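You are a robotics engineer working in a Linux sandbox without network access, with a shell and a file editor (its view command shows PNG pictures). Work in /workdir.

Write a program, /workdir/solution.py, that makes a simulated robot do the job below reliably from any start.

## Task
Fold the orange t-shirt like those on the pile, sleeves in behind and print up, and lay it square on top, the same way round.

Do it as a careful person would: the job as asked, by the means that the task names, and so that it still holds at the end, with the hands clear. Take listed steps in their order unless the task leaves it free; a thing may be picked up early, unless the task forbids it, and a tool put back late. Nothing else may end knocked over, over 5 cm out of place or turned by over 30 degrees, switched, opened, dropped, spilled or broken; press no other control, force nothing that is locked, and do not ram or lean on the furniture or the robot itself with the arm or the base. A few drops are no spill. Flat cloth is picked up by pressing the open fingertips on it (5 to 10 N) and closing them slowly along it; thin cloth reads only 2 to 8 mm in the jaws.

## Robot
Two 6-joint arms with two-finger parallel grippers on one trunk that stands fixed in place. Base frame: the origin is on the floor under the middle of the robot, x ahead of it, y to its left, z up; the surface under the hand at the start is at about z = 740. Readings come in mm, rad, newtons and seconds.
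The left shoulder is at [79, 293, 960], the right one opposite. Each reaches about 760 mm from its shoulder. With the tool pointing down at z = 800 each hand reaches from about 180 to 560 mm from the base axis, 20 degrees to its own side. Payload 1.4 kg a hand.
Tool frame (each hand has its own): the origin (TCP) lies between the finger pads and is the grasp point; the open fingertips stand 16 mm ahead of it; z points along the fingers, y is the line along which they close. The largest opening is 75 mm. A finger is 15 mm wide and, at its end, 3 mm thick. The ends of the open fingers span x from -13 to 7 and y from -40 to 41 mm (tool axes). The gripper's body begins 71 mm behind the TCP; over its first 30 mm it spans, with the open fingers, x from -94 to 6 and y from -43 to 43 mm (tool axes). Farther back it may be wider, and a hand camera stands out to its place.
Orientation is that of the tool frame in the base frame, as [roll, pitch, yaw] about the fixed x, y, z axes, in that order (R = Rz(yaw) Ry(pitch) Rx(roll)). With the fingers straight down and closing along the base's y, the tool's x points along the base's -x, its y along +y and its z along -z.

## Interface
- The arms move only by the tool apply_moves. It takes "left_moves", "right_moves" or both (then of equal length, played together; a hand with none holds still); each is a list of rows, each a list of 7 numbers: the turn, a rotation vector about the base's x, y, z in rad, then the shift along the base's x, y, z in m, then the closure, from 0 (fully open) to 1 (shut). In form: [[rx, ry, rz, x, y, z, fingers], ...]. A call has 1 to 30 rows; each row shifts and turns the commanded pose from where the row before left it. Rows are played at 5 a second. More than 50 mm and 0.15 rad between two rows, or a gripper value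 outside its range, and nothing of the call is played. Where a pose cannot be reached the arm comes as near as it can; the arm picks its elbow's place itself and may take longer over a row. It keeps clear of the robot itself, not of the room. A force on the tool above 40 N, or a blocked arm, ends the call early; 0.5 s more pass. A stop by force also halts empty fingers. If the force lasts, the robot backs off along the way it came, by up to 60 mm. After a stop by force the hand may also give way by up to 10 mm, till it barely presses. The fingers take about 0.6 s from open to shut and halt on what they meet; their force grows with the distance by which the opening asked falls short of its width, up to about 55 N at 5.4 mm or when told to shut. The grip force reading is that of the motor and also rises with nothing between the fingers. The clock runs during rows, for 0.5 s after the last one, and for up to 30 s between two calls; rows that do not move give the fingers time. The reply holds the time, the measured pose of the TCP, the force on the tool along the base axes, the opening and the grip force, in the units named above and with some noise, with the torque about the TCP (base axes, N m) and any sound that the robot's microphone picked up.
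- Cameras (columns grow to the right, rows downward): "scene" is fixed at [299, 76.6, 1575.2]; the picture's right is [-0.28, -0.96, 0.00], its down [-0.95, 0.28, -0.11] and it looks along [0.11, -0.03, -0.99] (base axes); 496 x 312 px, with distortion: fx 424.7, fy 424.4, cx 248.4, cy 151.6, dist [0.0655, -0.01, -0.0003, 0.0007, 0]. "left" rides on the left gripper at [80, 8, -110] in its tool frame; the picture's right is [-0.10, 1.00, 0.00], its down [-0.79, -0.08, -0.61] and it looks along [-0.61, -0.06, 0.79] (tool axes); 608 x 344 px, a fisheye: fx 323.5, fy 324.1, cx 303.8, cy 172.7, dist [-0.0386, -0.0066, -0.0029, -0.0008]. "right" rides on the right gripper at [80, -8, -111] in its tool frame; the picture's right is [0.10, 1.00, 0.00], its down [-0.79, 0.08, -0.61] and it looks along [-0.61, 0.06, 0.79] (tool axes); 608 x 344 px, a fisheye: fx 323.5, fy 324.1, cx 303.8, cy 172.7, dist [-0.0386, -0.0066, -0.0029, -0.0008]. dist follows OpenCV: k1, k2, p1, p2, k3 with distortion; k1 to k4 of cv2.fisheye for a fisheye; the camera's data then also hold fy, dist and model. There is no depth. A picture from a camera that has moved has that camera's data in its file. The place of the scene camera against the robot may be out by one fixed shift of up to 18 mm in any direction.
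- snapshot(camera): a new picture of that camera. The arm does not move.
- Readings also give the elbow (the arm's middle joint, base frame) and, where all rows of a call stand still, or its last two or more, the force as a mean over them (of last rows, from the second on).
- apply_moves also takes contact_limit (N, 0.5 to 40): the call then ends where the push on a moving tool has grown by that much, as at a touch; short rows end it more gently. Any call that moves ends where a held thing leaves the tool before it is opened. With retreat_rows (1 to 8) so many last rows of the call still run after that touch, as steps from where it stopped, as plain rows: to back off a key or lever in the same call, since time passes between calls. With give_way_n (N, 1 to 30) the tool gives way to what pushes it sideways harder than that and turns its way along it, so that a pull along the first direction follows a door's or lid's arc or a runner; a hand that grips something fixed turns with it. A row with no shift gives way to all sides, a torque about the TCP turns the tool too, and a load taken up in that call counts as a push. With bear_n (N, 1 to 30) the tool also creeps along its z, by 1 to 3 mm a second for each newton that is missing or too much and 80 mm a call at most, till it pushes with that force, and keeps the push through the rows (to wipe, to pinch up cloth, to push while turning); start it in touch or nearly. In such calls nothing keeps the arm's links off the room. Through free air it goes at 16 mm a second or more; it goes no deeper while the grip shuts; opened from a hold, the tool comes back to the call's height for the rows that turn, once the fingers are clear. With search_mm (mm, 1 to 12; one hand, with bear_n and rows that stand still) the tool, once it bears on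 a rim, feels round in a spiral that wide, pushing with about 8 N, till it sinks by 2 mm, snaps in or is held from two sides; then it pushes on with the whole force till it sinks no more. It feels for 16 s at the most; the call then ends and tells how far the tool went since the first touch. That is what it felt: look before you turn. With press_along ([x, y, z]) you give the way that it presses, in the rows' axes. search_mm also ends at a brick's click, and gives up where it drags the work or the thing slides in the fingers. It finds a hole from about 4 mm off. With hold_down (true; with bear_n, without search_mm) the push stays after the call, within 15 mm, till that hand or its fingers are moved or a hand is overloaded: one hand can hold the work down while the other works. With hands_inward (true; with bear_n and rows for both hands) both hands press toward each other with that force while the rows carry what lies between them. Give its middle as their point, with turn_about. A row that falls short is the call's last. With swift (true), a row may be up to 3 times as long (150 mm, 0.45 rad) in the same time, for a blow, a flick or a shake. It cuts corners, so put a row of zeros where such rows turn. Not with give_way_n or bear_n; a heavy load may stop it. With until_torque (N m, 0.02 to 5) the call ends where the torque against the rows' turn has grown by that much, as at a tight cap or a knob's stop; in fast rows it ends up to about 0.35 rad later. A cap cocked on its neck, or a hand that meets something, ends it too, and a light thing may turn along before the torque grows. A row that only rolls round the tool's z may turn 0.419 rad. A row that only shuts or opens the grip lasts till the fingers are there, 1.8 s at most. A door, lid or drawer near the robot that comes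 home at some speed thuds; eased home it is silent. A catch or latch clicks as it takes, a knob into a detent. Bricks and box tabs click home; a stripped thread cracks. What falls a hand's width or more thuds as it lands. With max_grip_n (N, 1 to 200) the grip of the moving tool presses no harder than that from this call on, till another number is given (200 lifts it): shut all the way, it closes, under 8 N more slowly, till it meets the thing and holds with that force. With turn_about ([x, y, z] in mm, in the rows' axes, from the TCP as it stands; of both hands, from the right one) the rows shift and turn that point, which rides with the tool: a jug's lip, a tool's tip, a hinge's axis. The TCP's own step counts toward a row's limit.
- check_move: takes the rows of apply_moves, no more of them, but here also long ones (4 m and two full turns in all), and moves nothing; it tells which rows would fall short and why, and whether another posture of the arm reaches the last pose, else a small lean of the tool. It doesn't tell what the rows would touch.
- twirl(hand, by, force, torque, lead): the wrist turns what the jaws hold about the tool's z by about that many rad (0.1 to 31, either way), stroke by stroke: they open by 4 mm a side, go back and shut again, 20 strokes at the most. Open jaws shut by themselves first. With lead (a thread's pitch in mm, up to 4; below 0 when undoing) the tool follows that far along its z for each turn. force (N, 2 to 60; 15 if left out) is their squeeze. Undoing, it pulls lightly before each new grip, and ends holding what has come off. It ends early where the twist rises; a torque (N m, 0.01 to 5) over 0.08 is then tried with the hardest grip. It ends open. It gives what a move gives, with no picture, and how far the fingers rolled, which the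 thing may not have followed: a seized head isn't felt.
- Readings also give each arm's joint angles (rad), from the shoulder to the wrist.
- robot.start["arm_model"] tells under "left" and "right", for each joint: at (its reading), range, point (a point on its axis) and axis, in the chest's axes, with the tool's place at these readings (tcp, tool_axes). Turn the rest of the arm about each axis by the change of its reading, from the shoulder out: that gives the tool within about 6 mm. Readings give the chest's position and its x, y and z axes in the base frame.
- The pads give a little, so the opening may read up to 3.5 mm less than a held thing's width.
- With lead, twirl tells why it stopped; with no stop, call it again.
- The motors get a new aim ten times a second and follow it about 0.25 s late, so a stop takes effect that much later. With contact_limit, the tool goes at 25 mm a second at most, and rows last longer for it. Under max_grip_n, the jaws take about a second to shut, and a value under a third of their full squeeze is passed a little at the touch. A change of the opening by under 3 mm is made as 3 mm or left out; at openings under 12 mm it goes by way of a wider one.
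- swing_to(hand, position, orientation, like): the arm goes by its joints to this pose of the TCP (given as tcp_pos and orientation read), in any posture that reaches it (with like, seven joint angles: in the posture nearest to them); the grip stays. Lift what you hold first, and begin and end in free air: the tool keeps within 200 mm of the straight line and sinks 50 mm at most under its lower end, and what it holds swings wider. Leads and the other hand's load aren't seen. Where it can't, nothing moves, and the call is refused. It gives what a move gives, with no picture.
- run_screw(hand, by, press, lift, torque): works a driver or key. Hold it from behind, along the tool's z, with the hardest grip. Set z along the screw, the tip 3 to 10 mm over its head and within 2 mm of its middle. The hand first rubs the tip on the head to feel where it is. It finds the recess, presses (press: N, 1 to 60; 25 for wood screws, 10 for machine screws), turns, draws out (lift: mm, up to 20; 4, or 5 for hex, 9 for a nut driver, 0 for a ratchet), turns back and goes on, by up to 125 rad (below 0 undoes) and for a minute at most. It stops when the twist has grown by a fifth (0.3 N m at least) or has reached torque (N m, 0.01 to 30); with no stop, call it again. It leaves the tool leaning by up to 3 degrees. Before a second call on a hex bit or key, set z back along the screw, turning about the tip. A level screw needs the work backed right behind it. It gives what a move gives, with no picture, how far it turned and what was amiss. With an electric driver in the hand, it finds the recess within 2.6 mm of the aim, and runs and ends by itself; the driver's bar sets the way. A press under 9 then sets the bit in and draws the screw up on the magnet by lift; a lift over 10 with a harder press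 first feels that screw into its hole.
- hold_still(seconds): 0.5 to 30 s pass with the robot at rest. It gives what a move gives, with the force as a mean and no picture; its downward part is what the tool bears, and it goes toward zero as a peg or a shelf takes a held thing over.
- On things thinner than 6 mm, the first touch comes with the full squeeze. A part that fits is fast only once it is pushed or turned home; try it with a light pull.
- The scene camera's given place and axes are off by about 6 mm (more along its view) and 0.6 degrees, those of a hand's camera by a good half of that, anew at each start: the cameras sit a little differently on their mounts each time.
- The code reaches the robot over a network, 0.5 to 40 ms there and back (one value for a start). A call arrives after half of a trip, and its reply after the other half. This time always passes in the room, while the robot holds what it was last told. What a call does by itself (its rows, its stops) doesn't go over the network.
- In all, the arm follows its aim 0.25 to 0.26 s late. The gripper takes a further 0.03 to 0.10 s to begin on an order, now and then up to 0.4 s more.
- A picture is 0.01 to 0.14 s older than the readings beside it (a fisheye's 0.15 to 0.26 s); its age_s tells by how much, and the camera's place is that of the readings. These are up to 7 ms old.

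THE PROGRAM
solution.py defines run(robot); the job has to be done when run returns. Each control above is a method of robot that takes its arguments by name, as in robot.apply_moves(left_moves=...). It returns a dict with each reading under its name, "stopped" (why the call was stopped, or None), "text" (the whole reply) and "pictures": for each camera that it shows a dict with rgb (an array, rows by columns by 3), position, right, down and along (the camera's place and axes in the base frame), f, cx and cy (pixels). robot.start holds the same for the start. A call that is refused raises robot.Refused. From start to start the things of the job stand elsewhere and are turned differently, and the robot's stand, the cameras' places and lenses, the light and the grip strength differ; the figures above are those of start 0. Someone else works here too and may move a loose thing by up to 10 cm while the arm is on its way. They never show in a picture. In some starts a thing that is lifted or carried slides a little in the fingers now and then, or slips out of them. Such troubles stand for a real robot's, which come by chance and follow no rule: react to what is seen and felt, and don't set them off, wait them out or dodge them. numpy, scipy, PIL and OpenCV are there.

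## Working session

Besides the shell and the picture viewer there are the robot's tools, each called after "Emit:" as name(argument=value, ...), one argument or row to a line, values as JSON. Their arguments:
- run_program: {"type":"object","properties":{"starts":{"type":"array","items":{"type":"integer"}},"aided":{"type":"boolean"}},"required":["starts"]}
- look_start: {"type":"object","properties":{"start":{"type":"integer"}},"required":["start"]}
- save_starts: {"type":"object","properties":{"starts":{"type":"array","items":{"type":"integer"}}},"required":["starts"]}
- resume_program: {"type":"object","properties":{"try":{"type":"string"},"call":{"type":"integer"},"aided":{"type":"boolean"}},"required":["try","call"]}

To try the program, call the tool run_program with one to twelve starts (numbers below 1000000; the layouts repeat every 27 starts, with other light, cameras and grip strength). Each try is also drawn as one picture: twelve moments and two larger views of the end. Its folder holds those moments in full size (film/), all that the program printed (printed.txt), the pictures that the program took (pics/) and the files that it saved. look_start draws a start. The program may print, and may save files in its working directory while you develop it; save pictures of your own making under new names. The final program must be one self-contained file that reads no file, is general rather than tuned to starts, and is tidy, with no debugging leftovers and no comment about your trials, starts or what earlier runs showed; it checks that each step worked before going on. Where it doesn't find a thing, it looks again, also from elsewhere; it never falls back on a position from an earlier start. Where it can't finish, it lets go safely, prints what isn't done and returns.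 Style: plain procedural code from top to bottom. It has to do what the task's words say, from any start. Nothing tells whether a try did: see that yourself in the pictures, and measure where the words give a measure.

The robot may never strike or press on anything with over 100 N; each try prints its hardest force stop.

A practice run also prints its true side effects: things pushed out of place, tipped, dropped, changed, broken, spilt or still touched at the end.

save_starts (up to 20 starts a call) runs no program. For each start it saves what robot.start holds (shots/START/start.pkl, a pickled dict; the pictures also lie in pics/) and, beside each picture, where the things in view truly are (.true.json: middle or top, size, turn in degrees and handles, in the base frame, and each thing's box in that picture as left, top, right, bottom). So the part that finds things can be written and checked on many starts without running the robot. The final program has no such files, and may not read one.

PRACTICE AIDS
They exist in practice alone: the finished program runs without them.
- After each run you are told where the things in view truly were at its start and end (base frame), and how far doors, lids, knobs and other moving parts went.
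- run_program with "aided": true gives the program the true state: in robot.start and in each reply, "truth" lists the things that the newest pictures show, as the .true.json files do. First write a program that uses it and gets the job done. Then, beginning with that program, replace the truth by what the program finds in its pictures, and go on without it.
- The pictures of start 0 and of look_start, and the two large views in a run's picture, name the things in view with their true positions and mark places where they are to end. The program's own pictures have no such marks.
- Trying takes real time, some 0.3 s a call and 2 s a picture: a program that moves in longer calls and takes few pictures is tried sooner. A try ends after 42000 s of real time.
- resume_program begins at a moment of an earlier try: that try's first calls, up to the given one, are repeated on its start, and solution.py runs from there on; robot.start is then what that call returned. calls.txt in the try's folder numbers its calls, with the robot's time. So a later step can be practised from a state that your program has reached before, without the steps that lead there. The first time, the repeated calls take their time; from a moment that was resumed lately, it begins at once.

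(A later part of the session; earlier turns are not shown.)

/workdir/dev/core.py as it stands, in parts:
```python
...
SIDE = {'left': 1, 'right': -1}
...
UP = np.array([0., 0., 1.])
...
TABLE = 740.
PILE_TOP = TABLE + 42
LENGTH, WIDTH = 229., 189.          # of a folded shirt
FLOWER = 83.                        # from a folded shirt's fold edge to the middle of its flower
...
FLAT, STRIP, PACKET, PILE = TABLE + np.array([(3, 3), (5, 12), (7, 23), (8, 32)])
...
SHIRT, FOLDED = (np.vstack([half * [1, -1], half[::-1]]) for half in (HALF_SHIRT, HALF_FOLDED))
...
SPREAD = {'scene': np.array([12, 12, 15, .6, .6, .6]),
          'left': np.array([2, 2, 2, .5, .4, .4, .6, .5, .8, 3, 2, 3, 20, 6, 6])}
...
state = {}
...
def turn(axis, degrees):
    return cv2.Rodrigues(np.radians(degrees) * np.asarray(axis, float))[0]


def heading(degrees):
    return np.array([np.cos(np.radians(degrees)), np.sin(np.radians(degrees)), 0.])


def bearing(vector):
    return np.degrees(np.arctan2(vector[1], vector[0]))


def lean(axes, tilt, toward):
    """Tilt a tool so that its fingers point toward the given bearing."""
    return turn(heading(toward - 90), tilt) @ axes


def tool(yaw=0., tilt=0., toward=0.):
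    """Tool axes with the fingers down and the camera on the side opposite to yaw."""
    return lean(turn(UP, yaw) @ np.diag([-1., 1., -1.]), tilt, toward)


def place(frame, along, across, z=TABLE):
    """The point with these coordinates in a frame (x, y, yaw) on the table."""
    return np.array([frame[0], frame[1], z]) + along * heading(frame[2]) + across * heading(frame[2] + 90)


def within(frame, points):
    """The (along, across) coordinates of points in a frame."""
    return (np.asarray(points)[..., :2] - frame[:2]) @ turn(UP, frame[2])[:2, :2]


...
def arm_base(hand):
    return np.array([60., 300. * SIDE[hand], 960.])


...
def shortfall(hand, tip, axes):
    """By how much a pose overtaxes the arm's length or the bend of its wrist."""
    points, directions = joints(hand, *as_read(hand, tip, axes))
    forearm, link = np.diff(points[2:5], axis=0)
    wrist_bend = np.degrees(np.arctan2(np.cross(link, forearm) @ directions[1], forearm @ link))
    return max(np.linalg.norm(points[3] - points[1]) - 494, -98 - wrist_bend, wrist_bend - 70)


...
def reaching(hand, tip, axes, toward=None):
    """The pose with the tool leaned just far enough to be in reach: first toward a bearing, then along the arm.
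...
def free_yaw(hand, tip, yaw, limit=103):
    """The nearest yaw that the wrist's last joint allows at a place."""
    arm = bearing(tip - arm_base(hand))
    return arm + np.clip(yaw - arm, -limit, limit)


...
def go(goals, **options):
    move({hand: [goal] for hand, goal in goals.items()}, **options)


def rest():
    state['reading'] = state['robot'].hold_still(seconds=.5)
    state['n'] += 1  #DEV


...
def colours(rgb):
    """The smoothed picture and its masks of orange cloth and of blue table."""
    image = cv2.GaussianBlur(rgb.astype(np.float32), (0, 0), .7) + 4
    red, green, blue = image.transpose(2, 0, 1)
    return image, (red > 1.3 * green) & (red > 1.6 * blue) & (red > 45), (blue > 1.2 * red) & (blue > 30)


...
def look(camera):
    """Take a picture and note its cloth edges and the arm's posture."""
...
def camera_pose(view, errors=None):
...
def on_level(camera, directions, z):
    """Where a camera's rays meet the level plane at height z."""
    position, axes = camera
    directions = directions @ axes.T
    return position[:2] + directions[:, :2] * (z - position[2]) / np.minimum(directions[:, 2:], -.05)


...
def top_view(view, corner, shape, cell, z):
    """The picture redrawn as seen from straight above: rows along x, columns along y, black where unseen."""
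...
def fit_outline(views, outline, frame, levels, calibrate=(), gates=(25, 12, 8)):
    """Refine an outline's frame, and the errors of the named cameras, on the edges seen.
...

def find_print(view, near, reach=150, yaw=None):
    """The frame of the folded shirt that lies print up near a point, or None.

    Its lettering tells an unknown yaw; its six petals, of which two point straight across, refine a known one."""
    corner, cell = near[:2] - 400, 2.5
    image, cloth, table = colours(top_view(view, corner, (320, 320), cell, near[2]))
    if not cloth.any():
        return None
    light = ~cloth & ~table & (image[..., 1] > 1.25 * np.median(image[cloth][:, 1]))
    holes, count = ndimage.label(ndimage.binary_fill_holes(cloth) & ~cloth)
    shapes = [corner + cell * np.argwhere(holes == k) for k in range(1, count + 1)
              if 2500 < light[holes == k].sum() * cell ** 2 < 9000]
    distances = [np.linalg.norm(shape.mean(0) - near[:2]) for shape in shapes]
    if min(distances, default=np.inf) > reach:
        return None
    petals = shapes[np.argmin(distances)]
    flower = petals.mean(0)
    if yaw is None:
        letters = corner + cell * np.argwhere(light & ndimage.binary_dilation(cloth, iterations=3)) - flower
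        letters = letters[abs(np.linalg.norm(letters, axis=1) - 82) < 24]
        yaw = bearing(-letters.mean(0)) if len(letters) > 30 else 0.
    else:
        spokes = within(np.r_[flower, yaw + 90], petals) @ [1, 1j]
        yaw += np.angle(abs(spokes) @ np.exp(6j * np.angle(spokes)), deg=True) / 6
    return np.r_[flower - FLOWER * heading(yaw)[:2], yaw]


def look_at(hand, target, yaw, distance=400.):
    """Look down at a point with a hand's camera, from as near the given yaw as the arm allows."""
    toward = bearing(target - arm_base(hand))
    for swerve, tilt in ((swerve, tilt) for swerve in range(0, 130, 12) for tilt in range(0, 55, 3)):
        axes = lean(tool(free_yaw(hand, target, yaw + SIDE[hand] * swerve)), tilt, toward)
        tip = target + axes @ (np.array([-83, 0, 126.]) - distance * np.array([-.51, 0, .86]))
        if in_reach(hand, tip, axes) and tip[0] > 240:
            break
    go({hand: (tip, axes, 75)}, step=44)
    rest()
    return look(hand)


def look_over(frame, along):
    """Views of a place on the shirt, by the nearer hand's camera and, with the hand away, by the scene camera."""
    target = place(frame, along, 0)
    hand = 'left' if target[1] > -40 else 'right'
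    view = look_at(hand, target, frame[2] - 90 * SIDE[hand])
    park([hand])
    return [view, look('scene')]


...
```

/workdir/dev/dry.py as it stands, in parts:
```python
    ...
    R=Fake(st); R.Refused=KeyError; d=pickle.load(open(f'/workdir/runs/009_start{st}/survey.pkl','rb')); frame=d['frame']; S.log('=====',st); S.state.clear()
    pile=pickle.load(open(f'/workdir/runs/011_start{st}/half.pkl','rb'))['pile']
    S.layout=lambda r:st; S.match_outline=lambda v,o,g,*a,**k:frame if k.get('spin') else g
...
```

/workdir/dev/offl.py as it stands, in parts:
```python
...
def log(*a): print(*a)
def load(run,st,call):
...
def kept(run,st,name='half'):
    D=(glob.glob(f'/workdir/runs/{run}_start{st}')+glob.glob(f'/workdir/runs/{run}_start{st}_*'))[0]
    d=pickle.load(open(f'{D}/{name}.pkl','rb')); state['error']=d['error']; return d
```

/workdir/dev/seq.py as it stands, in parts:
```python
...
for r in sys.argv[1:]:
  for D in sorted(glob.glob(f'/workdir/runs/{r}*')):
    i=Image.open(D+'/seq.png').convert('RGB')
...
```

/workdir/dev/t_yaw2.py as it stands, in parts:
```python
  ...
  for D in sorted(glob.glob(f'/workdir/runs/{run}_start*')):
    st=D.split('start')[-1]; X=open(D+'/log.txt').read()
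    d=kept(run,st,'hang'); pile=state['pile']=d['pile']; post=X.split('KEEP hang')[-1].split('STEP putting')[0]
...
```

```bash
cd /workdir/dev; python3 - <<'E'
s=open('core.py').read()
a=s.index('def find_print'); b=s.index('def look_over')
s=s[:a]+'''def find_print(view, near, reach=150, yaw=None, shown=.9):
    """The frame of the folded shirt that lies print up near a point, or None.

    At least the share shown of its flower's rim must be seen against the cloth. The cloth around the flower tells
    an unknown yaw roughly; its six petals, of which two point straight across, refine it."""
    corner, cell = near[:2] - 400, 2.5
    image, cloth, table = colours(top_view(view, corner, (320, 320), cell, near[2]))
    if not cloth.any():
        return None
    light = ndimage.binary_fill_holes(~cloth & ~table & (image[..., 1] > 1.25 * np.median(image[cloth][:, 1])))
    patches, shapes = ndimage.label(light)[0], []
    for number in np.unique(patches[ndimage.distance_transform_edt(light) * cell > 15]):
        patch = patches == number
        rim = ndimage.binary_dilation(patch, iterations=2) & ~patch
        if 2500 * shown < patch.sum() * cell ** 2 < 9000 and cloth[rim].mean() > shown:
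            shapes.append(corner + cell * np.argwhere(patch))
    distances = [np.linalg.norm(shape.mean(0) - near[:2]) for shape in shapes]
    if min(distances, default=np.inf) > reach:
        return None
    petals = shapes[np.argmin(distances)]
    flower = petals.mean(0)
    if yaw is None:
        spots = np.mgrid[4 - FLOWER:LENGTH - FLOWER:8, 6 - WIDTH / 2:WIDTH / 2:8].reshape(2, -1)
        yaw = max(range(-60, 61, 3), key=lambda yaw: ndimage.map_coordinates(
            cloth.astype(float) - table, ((flower - corner)[:, None] + turn(UP, yaw)[:2, :2] @ spots) / cell, order=0).sum())
    spokes = within(np.r_[flower, yaw + 90], petals) @ [1, 1j]
    yaw += np.angle(abs(spokes) @ np.exp(6j * np.angle(spokes)), deg=True) / 6
    return np.r_[flower - FLOWER * heading(yaw)[:2], yaw]


def look_at(hand, target, yaw, distance=400.):
    """Look down at a point with a hand's camera, from as near the given yaw as the arm allows."""
    toward, tried = bearing(target - arm_base(hand)), []
    for swerve, tilt in ((swerve, tilt) for swerve in range(0, 130, 12) for tilt in range(0, 55, 3)):
        axes = lean(tool(free_yaw(hand, target, yaw + SIDE[hand] * swerve)), tilt, toward)
        tip = target + axes @ (np.array([-83, 0, 126.]) - distance * np.array([-.51, 0, .86]))
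        tried.append((max(shortfall(hand, tip, axes), 240 - tip[0]), len(tried), tip, axes))
        if tried[-1][0] < 0:
            break
    go({hand: (*min(tried)[2:], 75)}, step=44)
    rest()
    return look(hand)


'''+s[b:]
open('core.py','w').write(s)
E
cat > t_fp.py <<'E'
exec(open('offl.py').read()); import re,os
new=find_print
s=open('old52/core.py').read(); exec(s[s.index('def find_print'):s.index('def look_at')]); old=find_print
from multiprocessing import Pool
def one(D):
    run,st=D.split('/')[-1].split('_start'); X=open(D+'/log.txt').read(); out=[]
    if os.path.exists(D+'/half.pkl'): kept(run,st)
    else: state['error']={k:np.zeros(len(v)) for k,v in SPREAD.items()}
    L=X.split('\n'); step=''; laid=False
    for i,l in enumerate(L):
        if l.startswith('STEP'): step=l; laid|='smooth' in l
        m=re.match(r' c(\d+) look_at .*\|r \[(.*?)\]',l)
        if m and ('pile' in step and 'laying' not in step):
            try: v=load(run,st,int(m[1])+2)
            except ValueError: continue
            z=PILE_TOP+20*laid; p,ax=camera_pose(v); near=np.r_[on_level((p,ax),np.array([[0,-.1,1.]]),z)[0],z]
            nxt=L[i+1] if L[i+1].startswith('pile') else ''
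            r=[old(v,near,400),new(v,near,400),new(v,near,400,shown=.4)]
            f=fit_outline([v],FOLDED,r[1],PILE+[0,20*laid]) if r[1] is not None else (None,0)
            out.append(f'{st} c{m[1]} {"L" if laid else " "} '+' '.join(str(None if x is None else x.round().astype(int)).ljust(17) for x in r+[f[0]])+' %.2f'%f[1]+' '+nxt[:30])
    return '\n'.join(out)
with Pool(4) as P:
    for o in P.imap(one,[d for r in sys.argv[1:] for d in sorted(glob.glob(f'/workdir/runs/{r}*'))]): print(o)
E
time python3 t_fp.py 052_start
```

```text
14 c22   [ 408 -450   33]  None              [ 406 -448   31]  None              0.00 
14 c25   [ 411 -450   32]  [ 410 -449   31]  [ 410 -449   31]  [ 415 -447   31]  0.90 pile [ 414.2 -448.3   31.1] 0.
14 c28   [ 411 -450   33]  [ 410 -448   31]  [ 410 -448   31]  [ 414 -449   31]  0.88 pile [ 412.9 -449.3   31.2] 0.
14 c31   [ 411 -450   32]  [ 410 -448   31]  [ 410 -448   31]  [ 414 -448   31]  0.93 pile [ 414.1 -448.5   31.1] 0.
14 c124   [ 412 -450   35]  [ 409 -445   31]  [ 409 -445   31]  [ 408 -447   31]  0.89 
14 c127   [ 411 -452   32]  [ 410 -450   31]  [ 410 -450   31]  [ 415 -450   31]  0.90 pile [ 414.8 -449.7   30.7] 0.
14 c153   [ 280 -199   36]  [ 276 -109  -30]  [ 276 -109  -30]  [ 283 -103  -31]  0.22 
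14 c156   [ 314 -234   65]  [ 276 -119  -29]  [ 276 -119  -29]  [ 276 -141  -21]  0.26 pile [ 285.4 -217.    42.9] 0.
14 c159   [ 310 -233   62]  [ 277 -120  -29]  [ 277 -120  -29]  [ 276 -140  -21]  0.26 pile [ 284.7 -216.3   40.3] 0.
14 c162   [ 311 -234   63]  [ 276 -120  -29]  [ 276 -120  -29]  [ 277 -141  -21]  0.28 pile [ 284.8 -217.9   41.6] 0.
14 c166   [ 283 -215   37]  [346 -83 -88]     [346 -83 -88]     [ 341 -102  -88]  0.46 
14 c174   None              None              None              None              0.00 
14 c182   None              None              None              None              0.00 
14 c190   [ 311 -235   59]  [ 282 -124  -29]  [ 282 -124  -29]  [ 281 -153  -18]  0.28 
14 c287 L [ 423 -427   32]  [ 423 -427   32]  [ 423 -427   32]  [ 413 -425   27]  0.66 
14 c290 L [ 420 -422   28]  [ 422 -424   30]  [ 422 -424   30]  [ 413 -423   28]  0.53 pile [ 413.5 -423.2   28.4] 0.
14 c294 L [ 420 -419   28]  [ 423 -424   31]  [ 423 -424   31]  [ 413 -421   27]  0.59 
14 c297 L [ 435 -436   44]  [ 425 -424   33]  [ 425 -424   33]  [ 413 -425   29]  0.69 
14 c300 L [ 419 -421   28]  [ 422 -425   31]  [ 422 -425   31]  [ 413 -422   28]  0.57 
15 c22   [ 237 -452   25]  [ 233 -441   17]  [ 233 -441   17]  [ 231 -443   17]  0.99 
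15 c25   [ 235 -437   18]  [ 235 -435   17]  [ 235 -435   17]  [ 233 -437   16]  0.87 pile [ 233.1 -437.2   16.1] 0.
15 c28   [ 235 -441   21]  [ 234 -436   17]  [ 234 -436   17]  [ 232 -439   16]  0.87 pile [ 232.1 -439.    16. ] 0.
15 c31   [ 236 -441   21]  [ 234 -436   17]  [ 234 -436   17]  [ 232 -438   16]  0.90 pile [ 232.2 -438.5   16. ] 0.
15 c124   [ 236 -440   20]  [ 234 -436   18]  [ 234 -436   18]  [ 232 -438   16]  0.91 
15 c127   [ 233 -430   13]  [ 234 -436   17]  [ 234 -436   17]  [ 233 -438   16]  0.88 pile [ 232.7 -438.    16.1] 0.
15 c130   [ 234 -435   17]  [ 234 -436   17]  [ 234 -436   17]  [ 232 -438   16]  0.90 pile [ 232.5 -438.1   16.2] 0.
15 c155   [259 -95  -7]     [259 -92  -9]     [259 -92  -9]     [259 -97  -9]     0.96 
15 c158   [259 -94  -8]     [259 -91 -10]     [259 -91 -10]     [260 -97  -8]     0.97 pile [259.5 -96.9  -8.5] 0.972
15 c250 L [ 256 -418   11]  [ 256 -418   11]  [ 256 -418   11]  [ 259 -428   14]  0.54 
15 c253 L [ 257 -411    7]  [ 258 -416   10]  [ 258 -416   10]  [ 260 -425   13]  0.48 pile [ 261.1 -425.4   13.6] 0.
15 c257 L [ 257 -416   10]  [ 257 -417   10]  [ 257 -417   10]  [ 261 -428   14]  0.46 
15 c260 L [ 258 -415   10]  [ 258 -417   12]  [ 258 -417   12]  [ 258 -428   15]  0.56 
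15 c263 L [ 258 -420   13]  [ 257 -417   11]  [ 257 -417   11]  [ 262 -427   15]  0.53 
16 c22   None              None              [ 320 -613   24]  None              0.00 
16 c30   [ 362 -644   67]  [ 319 -601   24]  [ 319 -601   24]  [ 323 -609   23]  0.91 
16 c33   [ 327 -619   23]  [ 327 -619   24]  [ 327 -619   24]  [ 329 -620   24]  0.98 pile [ 329.1 -620.4   24.3] 0.
16 c139   [ 323 -617   24]  [ 323 -616   23]  [ 323 -616   23]  [ 322 -614   22]  0.84 
16 c142   [ 324 -619   24]  [ 324 -618   24]  [ 324 -618   24]  [ 327 -620   24]  0.88 pile [ 326.5 -619.8   23.8] 0.
16 c145   [ 325 -618   24]  [ 324 -618   23]  [ 324 -618   23]  [ 329 -618   24]  0.97 pile [ 326.5 -619.7   23.7] 0.
16 c148   [ 324 -619   24]  [ 324 -618   23]  [ 324 -618   23]  [ 327 -619   23]  0.94 pile [ 326.6 -619.    23.5] 0.
16 c176   None              None              None              None              0.00 
16 c180   [ 279 -466   12]  [ 330 -526   69]  [ 330 -526   69]  [ 355 -547   77]  0.28 
16 c183   [ 278 -473   12]  [ 329 -533   69]  [ 329 -533   69]  [ 359 -551   78]  0.32 pile [ 268.7 -467.9    7.6] 0.
16 c186   [ 277 -473   12]  [ 328 -533   69]  [ 328 -533   69]  [ 384 -544   92]  0.30 pile [ 267.9 -465.4    8.5] 0.
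16 c189   [ 276 -472   12]  [ 328 -533   69]  [ 328 -533   69]  [ 362 -554   80]  0.35 pile [ 268.7 -473.6   10.5] 0.
16 c215   [263 -84  -7]     [ 295 -160   53]  [ 295 -160   53]  [ 345 -187   76]  0.45 
16 c218   [262 -87  -6]     [ 294 -161   52]  [ 294 -161   52]  [ 312 -193   61]  0.38 pile [253.1 -80.1  -8.1] 0.673
16 c221   [261 -86  -6]     [ 292 -160   52]  [ 292 -160   52]  [ 330 -182   66]  0.31 pile [252.1 -79.4  -8.3] 0.639
16 c224   [263 -81  -7]     [ 294 -157   52]  [ 294 -157   52]  [ 331 -180   66]  0.38 pile [253.8 -77.   -8.3] 0.627
16 c406 L [ 263 -215  -17]  None              [ 258 -245    5]  None              0.00 
16 c409 L [ 253 -196    6]  [ 434 -364   79]  [ 252 -194    5]  [ 425 -332   75]  0.58 pile [ 275.7 -186.1   -2.4] 0.
16 c435 L [ 286 -549   31]  [ 280 -538   23]  [ 280 -538   23]  [ 299 -524   16]  0.52 
16 c438 L [ 281 -552   25]  [ 279 -549   23]  [ 279 -549   23]  [ 308 -549   22]  0.57 pile [ 309.1 -547.6   21.8] 0.
16 c459 L [ 319 -607   33]  [ 312 -596   24]  [ 312 -596   24]  [ 338 -596   22]  0.47 
16 c462 L [ 310 -600   20]  [ 311 -604   24]  [ 311 -604   24]  [ 341 -603   23]  0.56 pile [ 340.6 -603.2   22.8] 0.
16 c466 L [ 314 -603   25]  [ 313 -602   24]  [ 313 -602   24]  [ 341 -602   23]  0.56 
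16 c469 L [ 328 -569   23]  [ 328 -570   24]  [ 328 -570   24]  [ 329 -553   11]  0.28 
16 c472 L [ 312 -598   20]  [ 313 -602   23]  [ 313 -602   23]  [ 341 -603   23]  0.53 
17 c22   [ 269 -441    5]  [ 269 -441    4]  [ 269 -441    4]  [ 268 -443    5]  0.98 
17 c25   [ 268 -434    3]  [ 268 -436    4]  [ 268 -436    4]  [ 268 -437    3]  0.93 pile [ 268.  -436.8    3.3] 0.
17 c28   [ 268 -435    3]  [ 268 -436    4]  [ 268 -436    4]  [ 268 -438    4]  0.94 pile [ 267.8 -437.5    3.6] 0.
17 c122   [ 268 -440    7]  [ 268 -436    4]  [ 268 -436    4]  [ 268 -436    3]  0.89 
17 c125   [ 268 -441    6]  [ 267 -438    4]  [ 267 -438    4]  [ 267 -438    3]  0.93 pile [ 267.1 -437.9    3. ] 0.
17 c153   [265 -88   3]     [265 -83   0]     [265 -83   0]     [266 -89   1]     1.00 
17 c156   [265 -88   3]     [265 -82   0]     [265 -82   0]     [265 -89   1]     1.00 pile [265.3 -89.2   1.1] 1.0
17 c250 L [ 285 -441   -3]  [ 285 -447    1]  [ 285 -447    1]  [ 283 -433   -3]  0.58 
17 c253 L [ 286 -446    1]  [ 286 -444   -1]  [ 286 -444   -1]  [ 284 -434   -2]  0.52 pile [ 283.5 -433.8   -2.4] 0.
17 c257 L [ 286 -446    2]  [ 286 -438   -3]  [ 286 -438   -3]  [ 281 -433   -1]  0.45 
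17 c260 L [ 287 -413  -20]  [ 282 -448    4]  [ 282 -448    4]  [ 282 -435    2]  0.61 
17 c263 L [ 285 -445    1]  [ 285 -443   -1]  [ 285 -443   -1]  [ 283 -433   -2]  0.51 
18 c22   [ 261 -566   32]  [ 258 -561   28]  [ 258 -561   28]  [ 256 -565   27]  0.99 
18 c25   [ 261 -574   30]  [ 258 -570   27]  [ 258 -570   27]  [ 257 -573   27]  0.88 pile [ 257.1 -572.8   27.4] 0.
18 c28   [ 259 -563   27]  [ 259 -563   28]  [ 259 -563   28]  [ 257 -563   26]  0.86 pile [ 257.4 -563.2   26.1] 0.
18 c31   [ 256 -558   24]  [ 258 -562   28]  [ 258 -562   28]  [ 257 -563   26]  0.89 pile [ 256.8 -563.2   26.1] 0.
18 c124   [ 253 -554   21]  [ 257 -562   27]  [ 257 -562   27]  [ 255 -564   26]  0.88 
18 c127   [ 257 -560   26]  [ 258 -562   27]  [ 258 -562   27]  [ 256 -564   26]  0.91 pile [ 256.1 -563.7   26.2] 0.
18 c154   [257 -88  -3]     [257 -84  -6]     [257 -84  -6]     [256 -91  -4]     0.90 
18 c157   [255 -89  -3]     [256 -85  -6]     [256 -85  -6]     [256 -91  -5]     0.89 pile [255.9 -90.8  -4.6] 0.891
18 c160   [256 -89  -3]     [257 -85  -6]     [257 -85  -6]     [256 -91  -4]     0.87 pile [256.2 -91.1  -4.5] 0.890
18 c163   [257 -88  -4]     [257 -85  -6]     [257 -85  -6]     [257 -92  -5]     0.86 pile [256.4 -91.6  -4.6] 0.846
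18 c255 L [ 279 -490   14]  [ 280 -493   16]  [ 280 -493   16]  [ 266 -489   12]  0.51 
18 c258 L [ 282 -496   18]  [ 282 -493   16]  [ 282 -493   16]  [ 271 -487   14]  0.50 pile [ 271.5 -486.5   14.2] 0.
18 c279 L [ 298 -544   26]  [ 298 -543   26]  [ 298 -543   26]  [ 283 -536   21]  0.49 
18 c282 L [ 299 -545   28]  [ 298 -543   26]  [ 298 -543   26]  [ 287 -539   23]  0.46 pile [ 287.7 -539.    23.1] 0.
18 c286 L [ 300 -546   28]  [ 299 -544   26]  [ 299 -544   26]  [ 288 -539   23]  0.45 
18 c289 L [ 291 -516    9]  [ 299 -542   27]  [ 299 -542   27]  [ 288 -536   25]  0.63 
18 c292 L [ 299 -546   28]  [ 298 -544   26]  [ 298 -544   26]  [ 287 -538   22]  0.46 
19 c22   None              None              [ 339 -345   -9]  None              0.00 
19 c30   None              None              [ 341 -335   -3]  None              0.00 
19 c38   [ 342 -382   16]  [ 341 -345  -10]  [ 341 -345  -10]  [ 339 -346  -10]  0.88 
19 c41   [ 341 -346   -7]  [ 342 -342   -9]  [ 342 -342   -9]  [ 342 -342   -9]  0.97 pile [ 342.5 -342.7   -8.5] 0.
19 c134   [ 341 -344   -7]  [ 342 -340   -9]  [ 342 -340   -9]  [ 341 -342   -9]  0.92 
19 c137   [ 341 -344   -6]  [ 342 -339   -9]  [ 342 -339   -9]  [ 341 -341   -9]  0.93 pile [ 341.1 -340.8   -9. ] 0.
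19 c163   [ 312 -203   36]  [ 313 -203   36]  [ 313 -203   36]  [ 316 -209   37]  0.95 
19 c166   [ 318 -211   38]  [ 316 -209   36]  [ 316 -209   36]  [ 320 -211   37]  0.91 pile [ 320.  -210.9   36.9] 0.
19 c295 L [ 362 -399   11]  [ 362 -397    9]  [ 362 -397    9]  [ 343 -388    9]  0.59 
19 c298 L [ 363 -399   10]  [ 363 -398    9]  [ 363 -398    9]  [ 343 -390    7]  0.60 pile [ 343.1 -389.7    7.3] 0.
19 c302 L [ 363 -397   10]  [ 363 -396    9]  [ 363 -396    9]  [ 344 -388    8]  0.62 
19 c305 L [ 363 -388    7]  [ 364 -395   13]  [ 364 -395   13]  [ 344 -383   11]  0.66 
19 c308 L [ 363 -397    8]  [ 363 -398    9]  [ 363 -398    9]  [ 343 -389    7]  0.61 
20 c22   [ 320 -423  -21]  [ 322 -419  -24]  [ 322 -419  -24]  [ 325 -422  -23]  0.97 
20 c25   [ 321 -421  -21]  [ 322 -418  -24]  [ 322 -418  -24]  [ 322 -420  -23]  0.87 pile [ 322.1 -420.2  -23.1] 0.
20 c28   [ 321 -420  -21]  [ 322 -417  -23]  [ 322 -417  -23]  [ 321 -419  -23]  0.88 pile [ 321.5 -419.   -23.3] 0.
20 c31   [ 321 -421  -21]  [ 322 -417  -24]  [ 322 -417  -24]  [ 322 -420  -23]  0.88 pile [ 321.8 -419.7  -23.2] 0.
20 c124   [ 321 -423  -21]  [ 322 -420  -23]  [ 322 -420  -23]  [ 323 -422  -23]  0.97 
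20 c127   [ 321 -420  -21]  [ 322 -417  -24]  [ 322 -417  -24]  [ 321 -419  -23]  0.87 pile [ 321.5 -419.   -23.3] 0.
20 c130   [ 320 -421  -21]  [ 322 -417  -24]  [ 322 -417  -24]  [ 321 -419  -23]  0.86 pile [ 320.8 -418.8  -23.3] 0.
20 c133   [ 321 -421  -21]  [ 322 -417  -24]  [ 322 -417  -24]  [ 322 -419  -23]  0.85 pile [ 321.9 -419.5  -23.3] 0.
20 c160   [ 306 -212   33]  [ 305 -211   32]  [ 305 -211   32]  [ 308 -217   33]  0.91 
20 c163   [ 309 -217   33]  [ 308 -216   32]  [ 308 -216   32]  [ 311 -219   33]  0.88 pile [ 310.5 -219.1   32.7] 0.
20 c166   [ 309 -217   32]  [ 308 -216   32]  [ 308 -216   32]  [ 312 -219   33]  0.87 pile [ 311.1 -219.2   32.9] 0.
20 c169   [ 309 -217   33]  [ 308 -215   32]  [ 308 -215   32]  [ 312 -218   33]  0.87 pile [ 310.4 -218.6   32.9] 0.
20 c262 L [ 319 -493    1]  [ 319 -491    0]  [ 319 -491    0]  [ 325 -476   -2]  0.51 
20 c265 L [ 320 -492    0]  [ 320 -492    0]  [ 320 -492    0]  [ 326 -478   -2]  0.53 pile [ 326.1 -478.    -1.5] 0.
20 c269 L [ 318 -492    0]  [ 318 -492    0]  [ 318 -492    0]  [ 324 -478   -1]  0.53 
20 c272 L [ 321 -487    1]  [ 321 -490    3]  [ 321 -490    3]  [ 322 -471    3]  0.42 
20 c275 L [ 319 -492    1]  [ 319 -491    0]  [ 319 -491    0]  [ 325 -477   -1]  0.53 
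21 c22   [ 289 -500   27]  [ 288 -497   25]  [ 288 -497   25]  [ 285 -497   24]  0.90 
21 c25   [ 288 -506   27]  [ 287 -504   25]  [ 287 -504   25]  [ 287 -505   25]  0.91 pile [ 287.  -505.2   24.9] 0.
21 c119   [ 286 -501   24]  [ 286 -501   25]  [ 286 -501   25]  [ 284 -500   24]  0.89 
21 c122   [ 291 -509   29]  [ 288 -503   25]  [ 288 -503   25]  [ 287 -505   25]  0.90 pile [ 287.2 -505.4   25. ] 0.
21 c148   [257 -89  -6]     [257 -86  -7]     [257 -86  -7]     [255 -91  -6]     0.94 
21 c151   [256 -89  -6]     [257 -87  -7]     [257 -87  -7]     [256 -92  -6]     0.91 pile [256.6 -92.2  -6.2] 0.941
21 c261 L [ 301 -471   23]  [ 302 -473   24]  [ 302 -473   24]  [ 285 -464   17]  0.46 
21 c264 L [ 301 -470   23]  [ 302 -472   24]  [ 302 -472   24]  [ 284 -469   22]  0.50 pile [ 284.2 -469.4   21.6] 0.
21 c286 L [ 308 -489   25]  [ 309 -491   27]  [ 309 -491   27]  [ 293 -487   22]  0.56 
21 c289 L [ 308 -489   25]  [ 309 -491   27]  [ 309 -491   27]  [ 294 -492   25]  0.57 pile [ 293.7 -492.7   25.1] 0.
21 c293 L [ 309 -491   26]  [ 309 -492   27]  [ 309 -492   27]  [ 293 -493   25]  0.57 
21 c296 L [ 307 -482   22]  [ 310 -490   27]  [ 310 -490   27]  [ 295 -488   22]  0.63 
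21 c299 L [ 308 -489   25]  [ 309 -491   26]  [ 309 -491   26]  [ 295 -490   24]  0.54 
22 c22   [ 184 -280    0]  None              [ 186 -273   -4]  None              0.00 
22 c25   [ 222 -334   52]  [ 190 -262   -4]  [ 190 -262   -4]  [ 186 -263   -5]  0.98 pile [ 206.  -319.6   44.5] 0.
22 c28   [ 235 -341   65]  [ 188 -259   -5]  [ 188 -259   -5]  [ 185 -262   -5]  0.96 pile [ 230.1 -343.9   62.2] 0.
22 c33   [ 185 -280    0]  None              [ 186 -273   -4]  None              0.00 
22 c36   [ 228 -337   58]  [ 190 -260   -5]  [ 190 -260   -5]  [ 186 -263   -6]  0.97 pile [ 207.7 -320.7   45.9] 0.
22 c39   [ 250 -346   75]  [ 188 -259   -5]  [ 188 -259   -5]  [ 185 -262   -5]  0.96 pile [ 250.8 -359.9   73. ] 0.
22 c43   [ 221 -335   55]  [ 186 -261   -5]  [ 186 -261   -5]  [ 182 -264   -5]  0.94 
22 c136   [ 218 -330   50]  [ 188 -259   -5]  [ 188 -259   -5]  [ 185 -263   -5]  0.98 
22 c140   [ 222 -335   54]  [ 188 -260   -5]  [ 188 -260   -5]  [ 184 -264   -5]  0.96 
22 c144   [ 219 -333   52]  [ 187 -260   -5]  [ 187 -260   -5]  [ 184 -264   -5]  0.95 
22 c148   [ 212 -327   45]  [ 188 -261   -5]  [ 188 -261   -5]  [ 184 -265   -5]  0.96 
22 c171   None              None              [ 150 -130  -27]  None              0.00 
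22 c175   [ 254  -96 -116]  [ 155 -118  -40]  [ 155 -118  -40]  [ 168 -124  -42]  0.72 
22 c183   None              None              None              None              0.00 
22 c191   None              None              None              None              0.00 
22 c199   None              None              None              None              0.00 
22 c349 L None              None              [154 -68 -44]     None              0.00 
22 c353 L None              None              [151 -46 -40]     None              0.00 
22 c361 L None              None              None              None              0.00 
22 c369 L None              None              None              None              0.00 
22 c377 L None              None              None              None              0.00 
22 c387 L None              None              None              None              0.00 
22 c390 L None              None              None              None              0.00 
22 c393 L None              None              [220 -45 -88]     None              0.00 
22 c399 L None              None              None              None              0.00 
22 c405 L None              None              None              None              0.00 
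23 c22   None              None              None              None              0.00 
23 c30   None              None              None              None              0.00 
23 c38   None              None              None              None              0.00 
23 c46   None              [ 404 -586   22]  [ 404 -586   22]  [ 393 -595   22]  0.80 
23 c56   None              None              None              None              0.00 
23 c64   None              None              None              None              0.00 
23 c72   None              None              None              None              0.00 
23 c80   None              [ 404 -586   22]  [ 404 -586   22]  [ 393 -595   22]  0.81 
23 c90   None              None              None              None              0.00 
23 c98   None              None              None              None              0.00 
23 c106   None              None              None              None              0.00 
23 c114   None              [ 404 -586   23]  [ 404 -586   23]  [ 393 -594   21]  0.81 
24 c22   None              None              [ 404 -446  -47]  None              0.00 
24 c30   None              None              [ 378 -496  -15]  None              0.00 
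24 c38   None              None              [ 386 -488  -21]  None              0.00 
24 c46   [ 381 -497  -17]  [ 381 -498  -16]  [ 381 -498  -16]  [ 378 -499  -16]  0.93 
24 c49   [ 379 -504  -15]  [ 379 -502  -17]  [ 379 -502  -17]  [ 380 -505  -16]  0.85 pile [ 380.1 -504.9  -16.1] 0.
24 c52   [ 379 -505  -15]  [ 379 -503  -16]  [ 379 -503  -16]  [ 380 -506  -16]  0.88 pile [ 380.6 -505.8  -15.7] 0.
24 c55   [ 378 -506  -14]  [ 379 -503  -16]  [ 379 -503  -16]  [ 380 -506  -16]  0.86 pile [ 380.3 -505.9  -15.8] 0.
24 c149   [ 377 -506  -15]  [ 377 -505  -16]  [ 377 -505  -16]  [ 379 -508  -15]  0.94 
24 c152   [ 378 -505  -14]  [ 379 -502  -16]  [ 379 -502  -16]  [ 380 -504  -15]  0.86 pile [ 382.3 -505.1  -15.4] 0.
24 c180   [ 313 -183   32]  [313 -94 -32]     [313 -94 -32]     [ 307 -119  -22]  0.28 
24 c183   [ 319 -194   37]  [315 -99 -33]     [315 -99 -33]     [ 311 -101  -32]  0.24 pile [ 313.6 -184.5   28.2] 0.
24 c186   [ 318 -193   37]  [315 -98 -33]     [315 -98 -33]     [315 -95 -35]     0.25 pile [ 313.4 -184.1   28.1] 0.
24 c189   [ 317 -191   36]  [314 -97 -33]     [314 -97 -33]     [321 -84 -43]     0.27 pile [ 312.6 -183.6   28.4] 0.
24 c322 L [ 401 -519   -6]  [ 401 -520   -6]  [ 401 -520   -6]  [ 392 -504  -12]  0.53 
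24 c325 L [ 404 -518   -5]  [ 404 -519   -5]  [ 404 -519   -5]  [ 394 -503  -11]  0.52 pile [ 394.  -503.3  -11.3] 0.
24 c329 L [ 402 -521   -5]  [ 402 -521   -4]  [ 402 -521   -4]  [ 392 -506  -11]  0.53 
24 c332 L [ 409 -501  -16]  [ 406 -519   -4]  [ 406 -519   -4]  [ 393 -510  -11]  0.53 
24 c335 L [ 402 -521   -5]  [ 402 -522   -4]  [ 402 -522   -4]  [ 393 -506  -11]  0.56 
25 c22   [ 257 -666   46]  [ 235 -626   14]  [ 235 -626   14]  [ 233 -630   14]  0.81 
25 c25   [ 234 -630   17]  [ 233 -626   14]  [ 233 -626   14]  [ 231 -628   13]  0.83 pile [ 231.  -628.    12.6] 0.
25 c28   [ 236 -630   18]  [ 235 -625   14]  [ 235 -625   14]  [ 234 -627   13]  0.80 pile [ 233.7 -626.9   13.2] 0.
25 c31   [ 237 -637   22]  [ 233 -626   14]  [ 233 -626   14]  [ 232 -627   13]  0.81 pile [ 231.6 -627.5   12.6] 0.
25 c124   [ 234 -630   17]  [ 233 -626   14]  [ 233 -626   14]  [ 231 -627   13]  0.82 
25 c127   [ 235 -625   14]  [ 235 -624   13]  [ 235 -624   13]  [ 233 -626   13]  0.82 pile [ 233.2 -626.5   13. ] 0.
25 c130   [ 234 -629   16]  [ 233 -627   14]  [ 233 -627   14]  [ 231 -628   13]  0.79 pile [ 231.3 -627.9   12.9] 0.
25 c133   [ 235 -626   15]  [ 235 -625   14]  [ 235 -625   14]  [ 234 -627   13]  0.81 pile [ 233.5 -626.7   13.1] 0.
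25 c160   [285 -95  -7]     [285 -93  -9]     [285 -93  -9]     [285 -98  -8]     0.78 
25 c163   [287 -97  -8]     [287 -94 -10]     [287 -94 -10]     [287 -99  -8]     0.81 pile [287.1 -99.7  -7.8] 0.802
25 c166   [286 -98  -7]     [287 -94 -10]     [287 -94 -10]     [287 -99  -8]     0.79 pile [286.8 -99.6  -7.9] 0.805
25 c169   [ 286 -100   -5]  [287 -94  -9]     [287 -94  -9]     [286 -99  -8]     0.80 pile [286.3 -99.1  -8. ] 0.806
25 c280 L [ 223 -533   -6]  [ 222 -545    2]  [ 222 -545    2]  [ 219 -541    2]  0.63 
25 c283 L [ 223 -543    2]  [ 223 -544    2]  [ 223 -544    2]  [ 219 -540    1]  0.60 pile [ 219.3 -539.7    1. ] 0.
25 c305 L [ 238 -626   14]  [ 238 -626   14]  [ 238 -626   14]  [ 230 -616   13]  0.61 
25 c308 L [ 238 -618    9]  [ 239 -625   14]  [ 239 -625   14]  [ 231 -616   13]  0.60 pile [ 230.9 -616.    13.4] 0.
25 c312 L [ 234 -610    1]  [ 237 -628   14]  [ 237 -628   14]  [ 228 -618   13]  0.60 
25 c315 L [ 235 -607    0]  [ 237 -629   15]  [ 237 -629   15]  [ 229 -618   13]  0.58 
25 c318 L [ 236 -620    9]  [ 238 -627   14]  [ 238 -627   14]  [ 229 -617   13]  0.58 
real	0m15.268s
user	0m28.217s
sys	0m0.489s
```

```bash
cd /workdir/dev; cat > t_v.py <<'E'
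exec(open('offl.py').read())
T=[]
for st,c,near in ((14,158,(350,-160)),(16,185,(370,-460)),(16,220,(360,-90)),(24,185,(400,-130)),(14,168,(350,-160)),(25,165,(380,-110))):
    kept('052',st); v=load('052',st,c); t=top_view(v,np.array(near)-250,(500,500),1.,PILE_TOP); T.append(t[::-1,::-1,::-1])
cv2.imwrite('/workdir/tmp/m.png',np.vstack([np.hstack(T[:3]),np.hstack(T[3:])]))
E
python3 t_v.py
```

```text
(no output)
```

View /workdir/tmp/m.png

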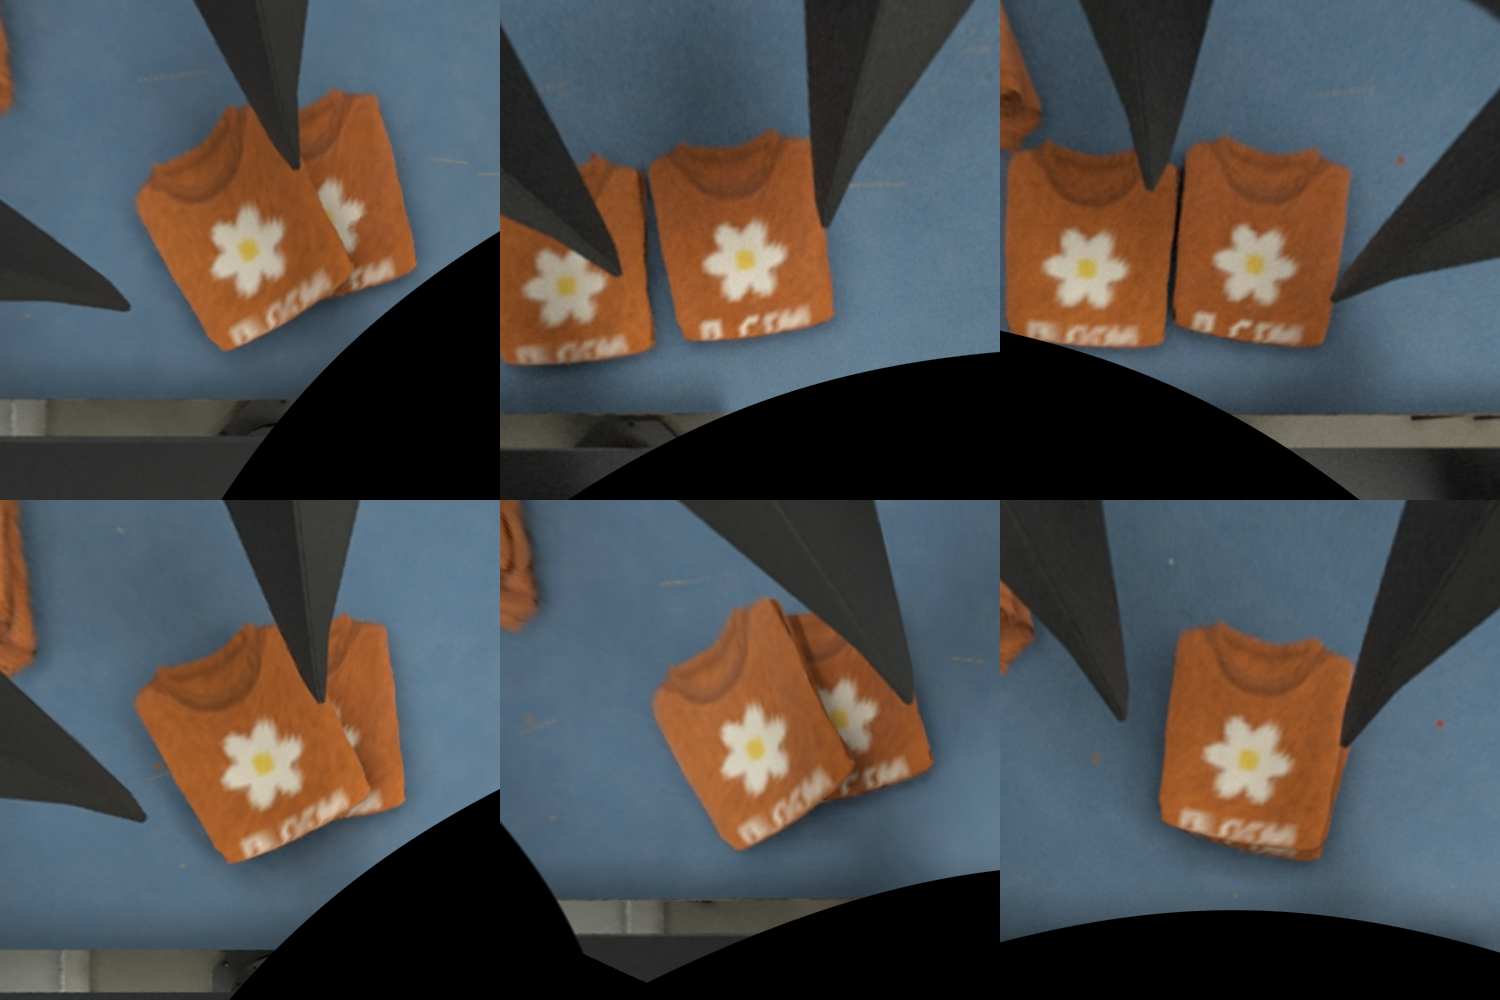

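```bash
cd /workdir/dev; cat > t_far.py <<'E'
exec(open('offl.py').read())
state['error']={k:np.zeros(len(v)) for k,v in SPREAD.items()}
for name,(x,y,yaw) in {'23':(534,-561,18),'16':(431,-573,23.5),'14':(513,-391,31),'24':(492,-535,-15.4),'25':(345,-601,13)}.items():
    f=np.r_[np.array([x,y])-LENGTH/2*heading(yaw)[:2],yaw]; print(name)
    for along in (110,85):
      for off in (32,20,0,-40):
        tip=place(f,along,-(WIDTH/2+7+off),TABLE+10); t=yaw+90; ax=tool(t+180,6,t); o=''
        for tw in (None,yaw):
            a=reaching('right',tip,ax,tw)[1]
            cam=a@np.array([83,0,-126.])
            o+=' | tilt %2.0f over %3.0f yz %.2f camz %3.0f short %3.0f'%(np.degrees(np.arccos(-a[2,2])),-np.degrees(np.arcsin(a[:,2]@heading(t))),abs(a[2,1]),cam[2],shortfall('right',tip,a))
        print('  ',along,off,round(np.linalg.norm((tip-arm_base('right'))[:2])),o)
E
python3 t_far.py
```

```text
23
   110 32 642  | tilt 38 over  28 yz 0.39 camz  59 short  -1 | tilt 55 over  15 yz 0.71 camz  37 short  -0
   110 20 633  | tilt 36 over  26 yz 0.38 camz  64 short  -3 | tilt 53 over  13 yz 0.71 camz  45 short  -2
   110 0 616  | tilt 32 over  23 yz 0.36 camz  73 short  -3 | tilt 49 over  10 yz 0.70 camz  59 short  -1
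   110 -40 585  | tilt 25 over  16 yz 0.30 camz  91 short  -2 | tilt 42 over   4 yz 0.66 camz  82 short  -3
   85 32 629  | tilt 35 over  27 yz 0.35 camz  65 short  -2 | tilt 52 over  14 yz 0.69 camz  45 short  -1
   85 20 618  | tilt 33 over  25 yz 0.34 camz  70 short  -4 | tilt 50 over  12 yz 0.69 camz  52 short  -2
   85 0 602  | tilt 29 over  21 yz 0.32 camz  79 short  -4 | tilt 46 over   9 yz 0.68 camz  67 short  -1
   85 -40 569  | tilt 21 over  15 yz 0.26 camz  96 short  -3 | tilt 40 over   2 yz 0.63 camz  89 short  -2
16
   110 32 578  | tilt 24 over  20 yz 0.19 camz  86 short  -1 | tilt 44 over  12 yz 0.62 camz  64 short  -3
   110 20 567  | tilt 22 over  19 yz 0.18 camz  91 short  -3 | tilt 42 over  10 yz 0.62 camz  73 short  -0
   110 0 549  | tilt 18 over  15 yz 0.16 camz  99 short  -4 | tilt 39 over   6 yz 0.61 camz  84 short  -1
   110 -40 513  | tilt 10 over   7 yz 0.11 camz 113 short  -4 | tilt 34 over  -1 yz 0.57 camz 103 short  -3
   85 32 569  | tilt 21 over  19 yz 0.16 camz  90 short  -0 | tilt 43 over  12 yz 0.61 camz  67 short  -3
   85 20 558  | tilt 20 over  17 yz 0.15 camz  94 short  -3 | tilt 41 over  10 yz 0.60 camz  74 short  -4
   85 0 539  | tilt 16 over  13 yz 0.13 camz 102 short  -3 | tilt 38 over   5 yz 0.59 camz  86 short  -1
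   85 -40 502  | tilt  7 over   5 yz 0.08 camz 118 short  -0 | tilt 34 over  -2 yz 0.56 camz 105 short  -2
14
   110 32 558  | tilt 19 over  12 yz 0.24 camz 102 short  -1 | tilt 38 over   1 yz 0.61 camz  95 short  -3
   110 20 548  | tilt 17 over  10 yz 0.22 camz 105 short  -2 | tilt 36 over  -1 yz 0.59 camz 101 short  -3
   110 0 533  | tilt 13 over   7 yz 0.18 camz 112 short  -1 | tilt 33 over  -5 yz 0.55 camz 110 short  -3
   110 -40 503  | tilt  7 over   1 yz 0.12 camz 123 short  -2 | tilt 18 over  -6 yz 0.29 camz 128 short  -0
   85 32 543  | tilt 15 over  10 yz 0.20 camz 106 short  -1 | tilt 36 over  -1 yz 0.59 camz 101 short  -0
   85 20 534  | tilt 14 over   9 yz 0.18 camz 110 short  -2 | tilt 34 over  -3 yz 0.56 camz 107 short  -0
   85 0 517  | tilt 10 over   5 yz 0.15 camz 117 short  -1 | tilt 31 over  -6 yz 0.50 camz 116 short  -1
   85 -40 486  | tilt  5 over  -1 yz 0.08 camz 127 short  -3 | tilt 13 over  -6 yz 0.21 camz 131 short  -2
24
   110 32 534  | tilt 12 over  -0 yz 0.20 camz 123 short  -1 | tilt 17 over  -6 yz 0.28 camz 129 short  -2
   110 20 529  | tilt 11 over  -1 yz 0.19 camz 125 short  -3 | tilt 15 over  -6 yz 0.24 camz 130 short  -2
   110 0 520  | tilt  9 over  -2 yz 0.14 camz 128 short  -0 | tilt 13 over  -6 yz 0.19 camz 132 short  -2
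   110 -40 505  | tilt  6 over  -4 yz 0.08 camz 131 short  -2 | tilt  8 over  -6 yz 0.10 camz 133 short  -4
   85 32 512  | tilt  8 over  -2 yz 0.14 camz 127 short  -4 | tilt 12 over  -6 yz 0.17 camz 132 short  -0
   85 20 506  | tilt  7 over  -3 yz 0.11 camz 129 short  -2 | tilt 10 over  -6 yz 0.14 camz 133 short  -0
   85 0 497  | tilt  6 over  -4 yz 0.08 camz 131 short  -4 | tilt  8 over  -6 yz 0.09 camz 133 short  -1
   85 -40 482  | tilt  6 over  -6 yz 0.00 camz 134 short  -2 | tilt  6 over  -6 yz 0.00 camz 134 short  -2
25
   110 32 532  | tilt 14 over  11 yz 0.13 camz 106 short  -2 | tilt 37 over   4 yz 0.59 camz  90 short  -2
   110 20 521  | tilt 12 over  10 yz 0.12 camz 109 short  -4 | tilt 36 over   2 yz 0.58 camz  96 short  -2
   110 0 503  | tilt  8 over   6 yz 0.09 camz 116 short  -4 | tilt 34 over  -2 yz 0.56 camz 105 short  -3
   110 -40 467  | tilt  3 over  -2 yz 0.03 camz 129 short  -2 | tilt 13 over  -6 yz 0.19 camz 132 short  -1
   85 32 523  | tilt 12 over  10 yz 0.10 camz 109 short  -1 | tilt 36 over   3 yz 0.58 camz  93 short  -0
   85 20 512  | tilt 10 over   8 yz 0.09 camz 113 short  -3 | tilt 35 over   1 yz 0.57 camz  98 short  -1
   85 0 493  | tilt  6 over   4 yz 0.07 camz 119 short  -4 | tilt 33 over  -3 yz 0.55 camz 107 short  -2
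   85 -40 456  | tilt  4 over  -4 yz 0.01 camz 132 short  -2 | tilt  8 over  -6 yz 0.09 camz 133 short  -1
```

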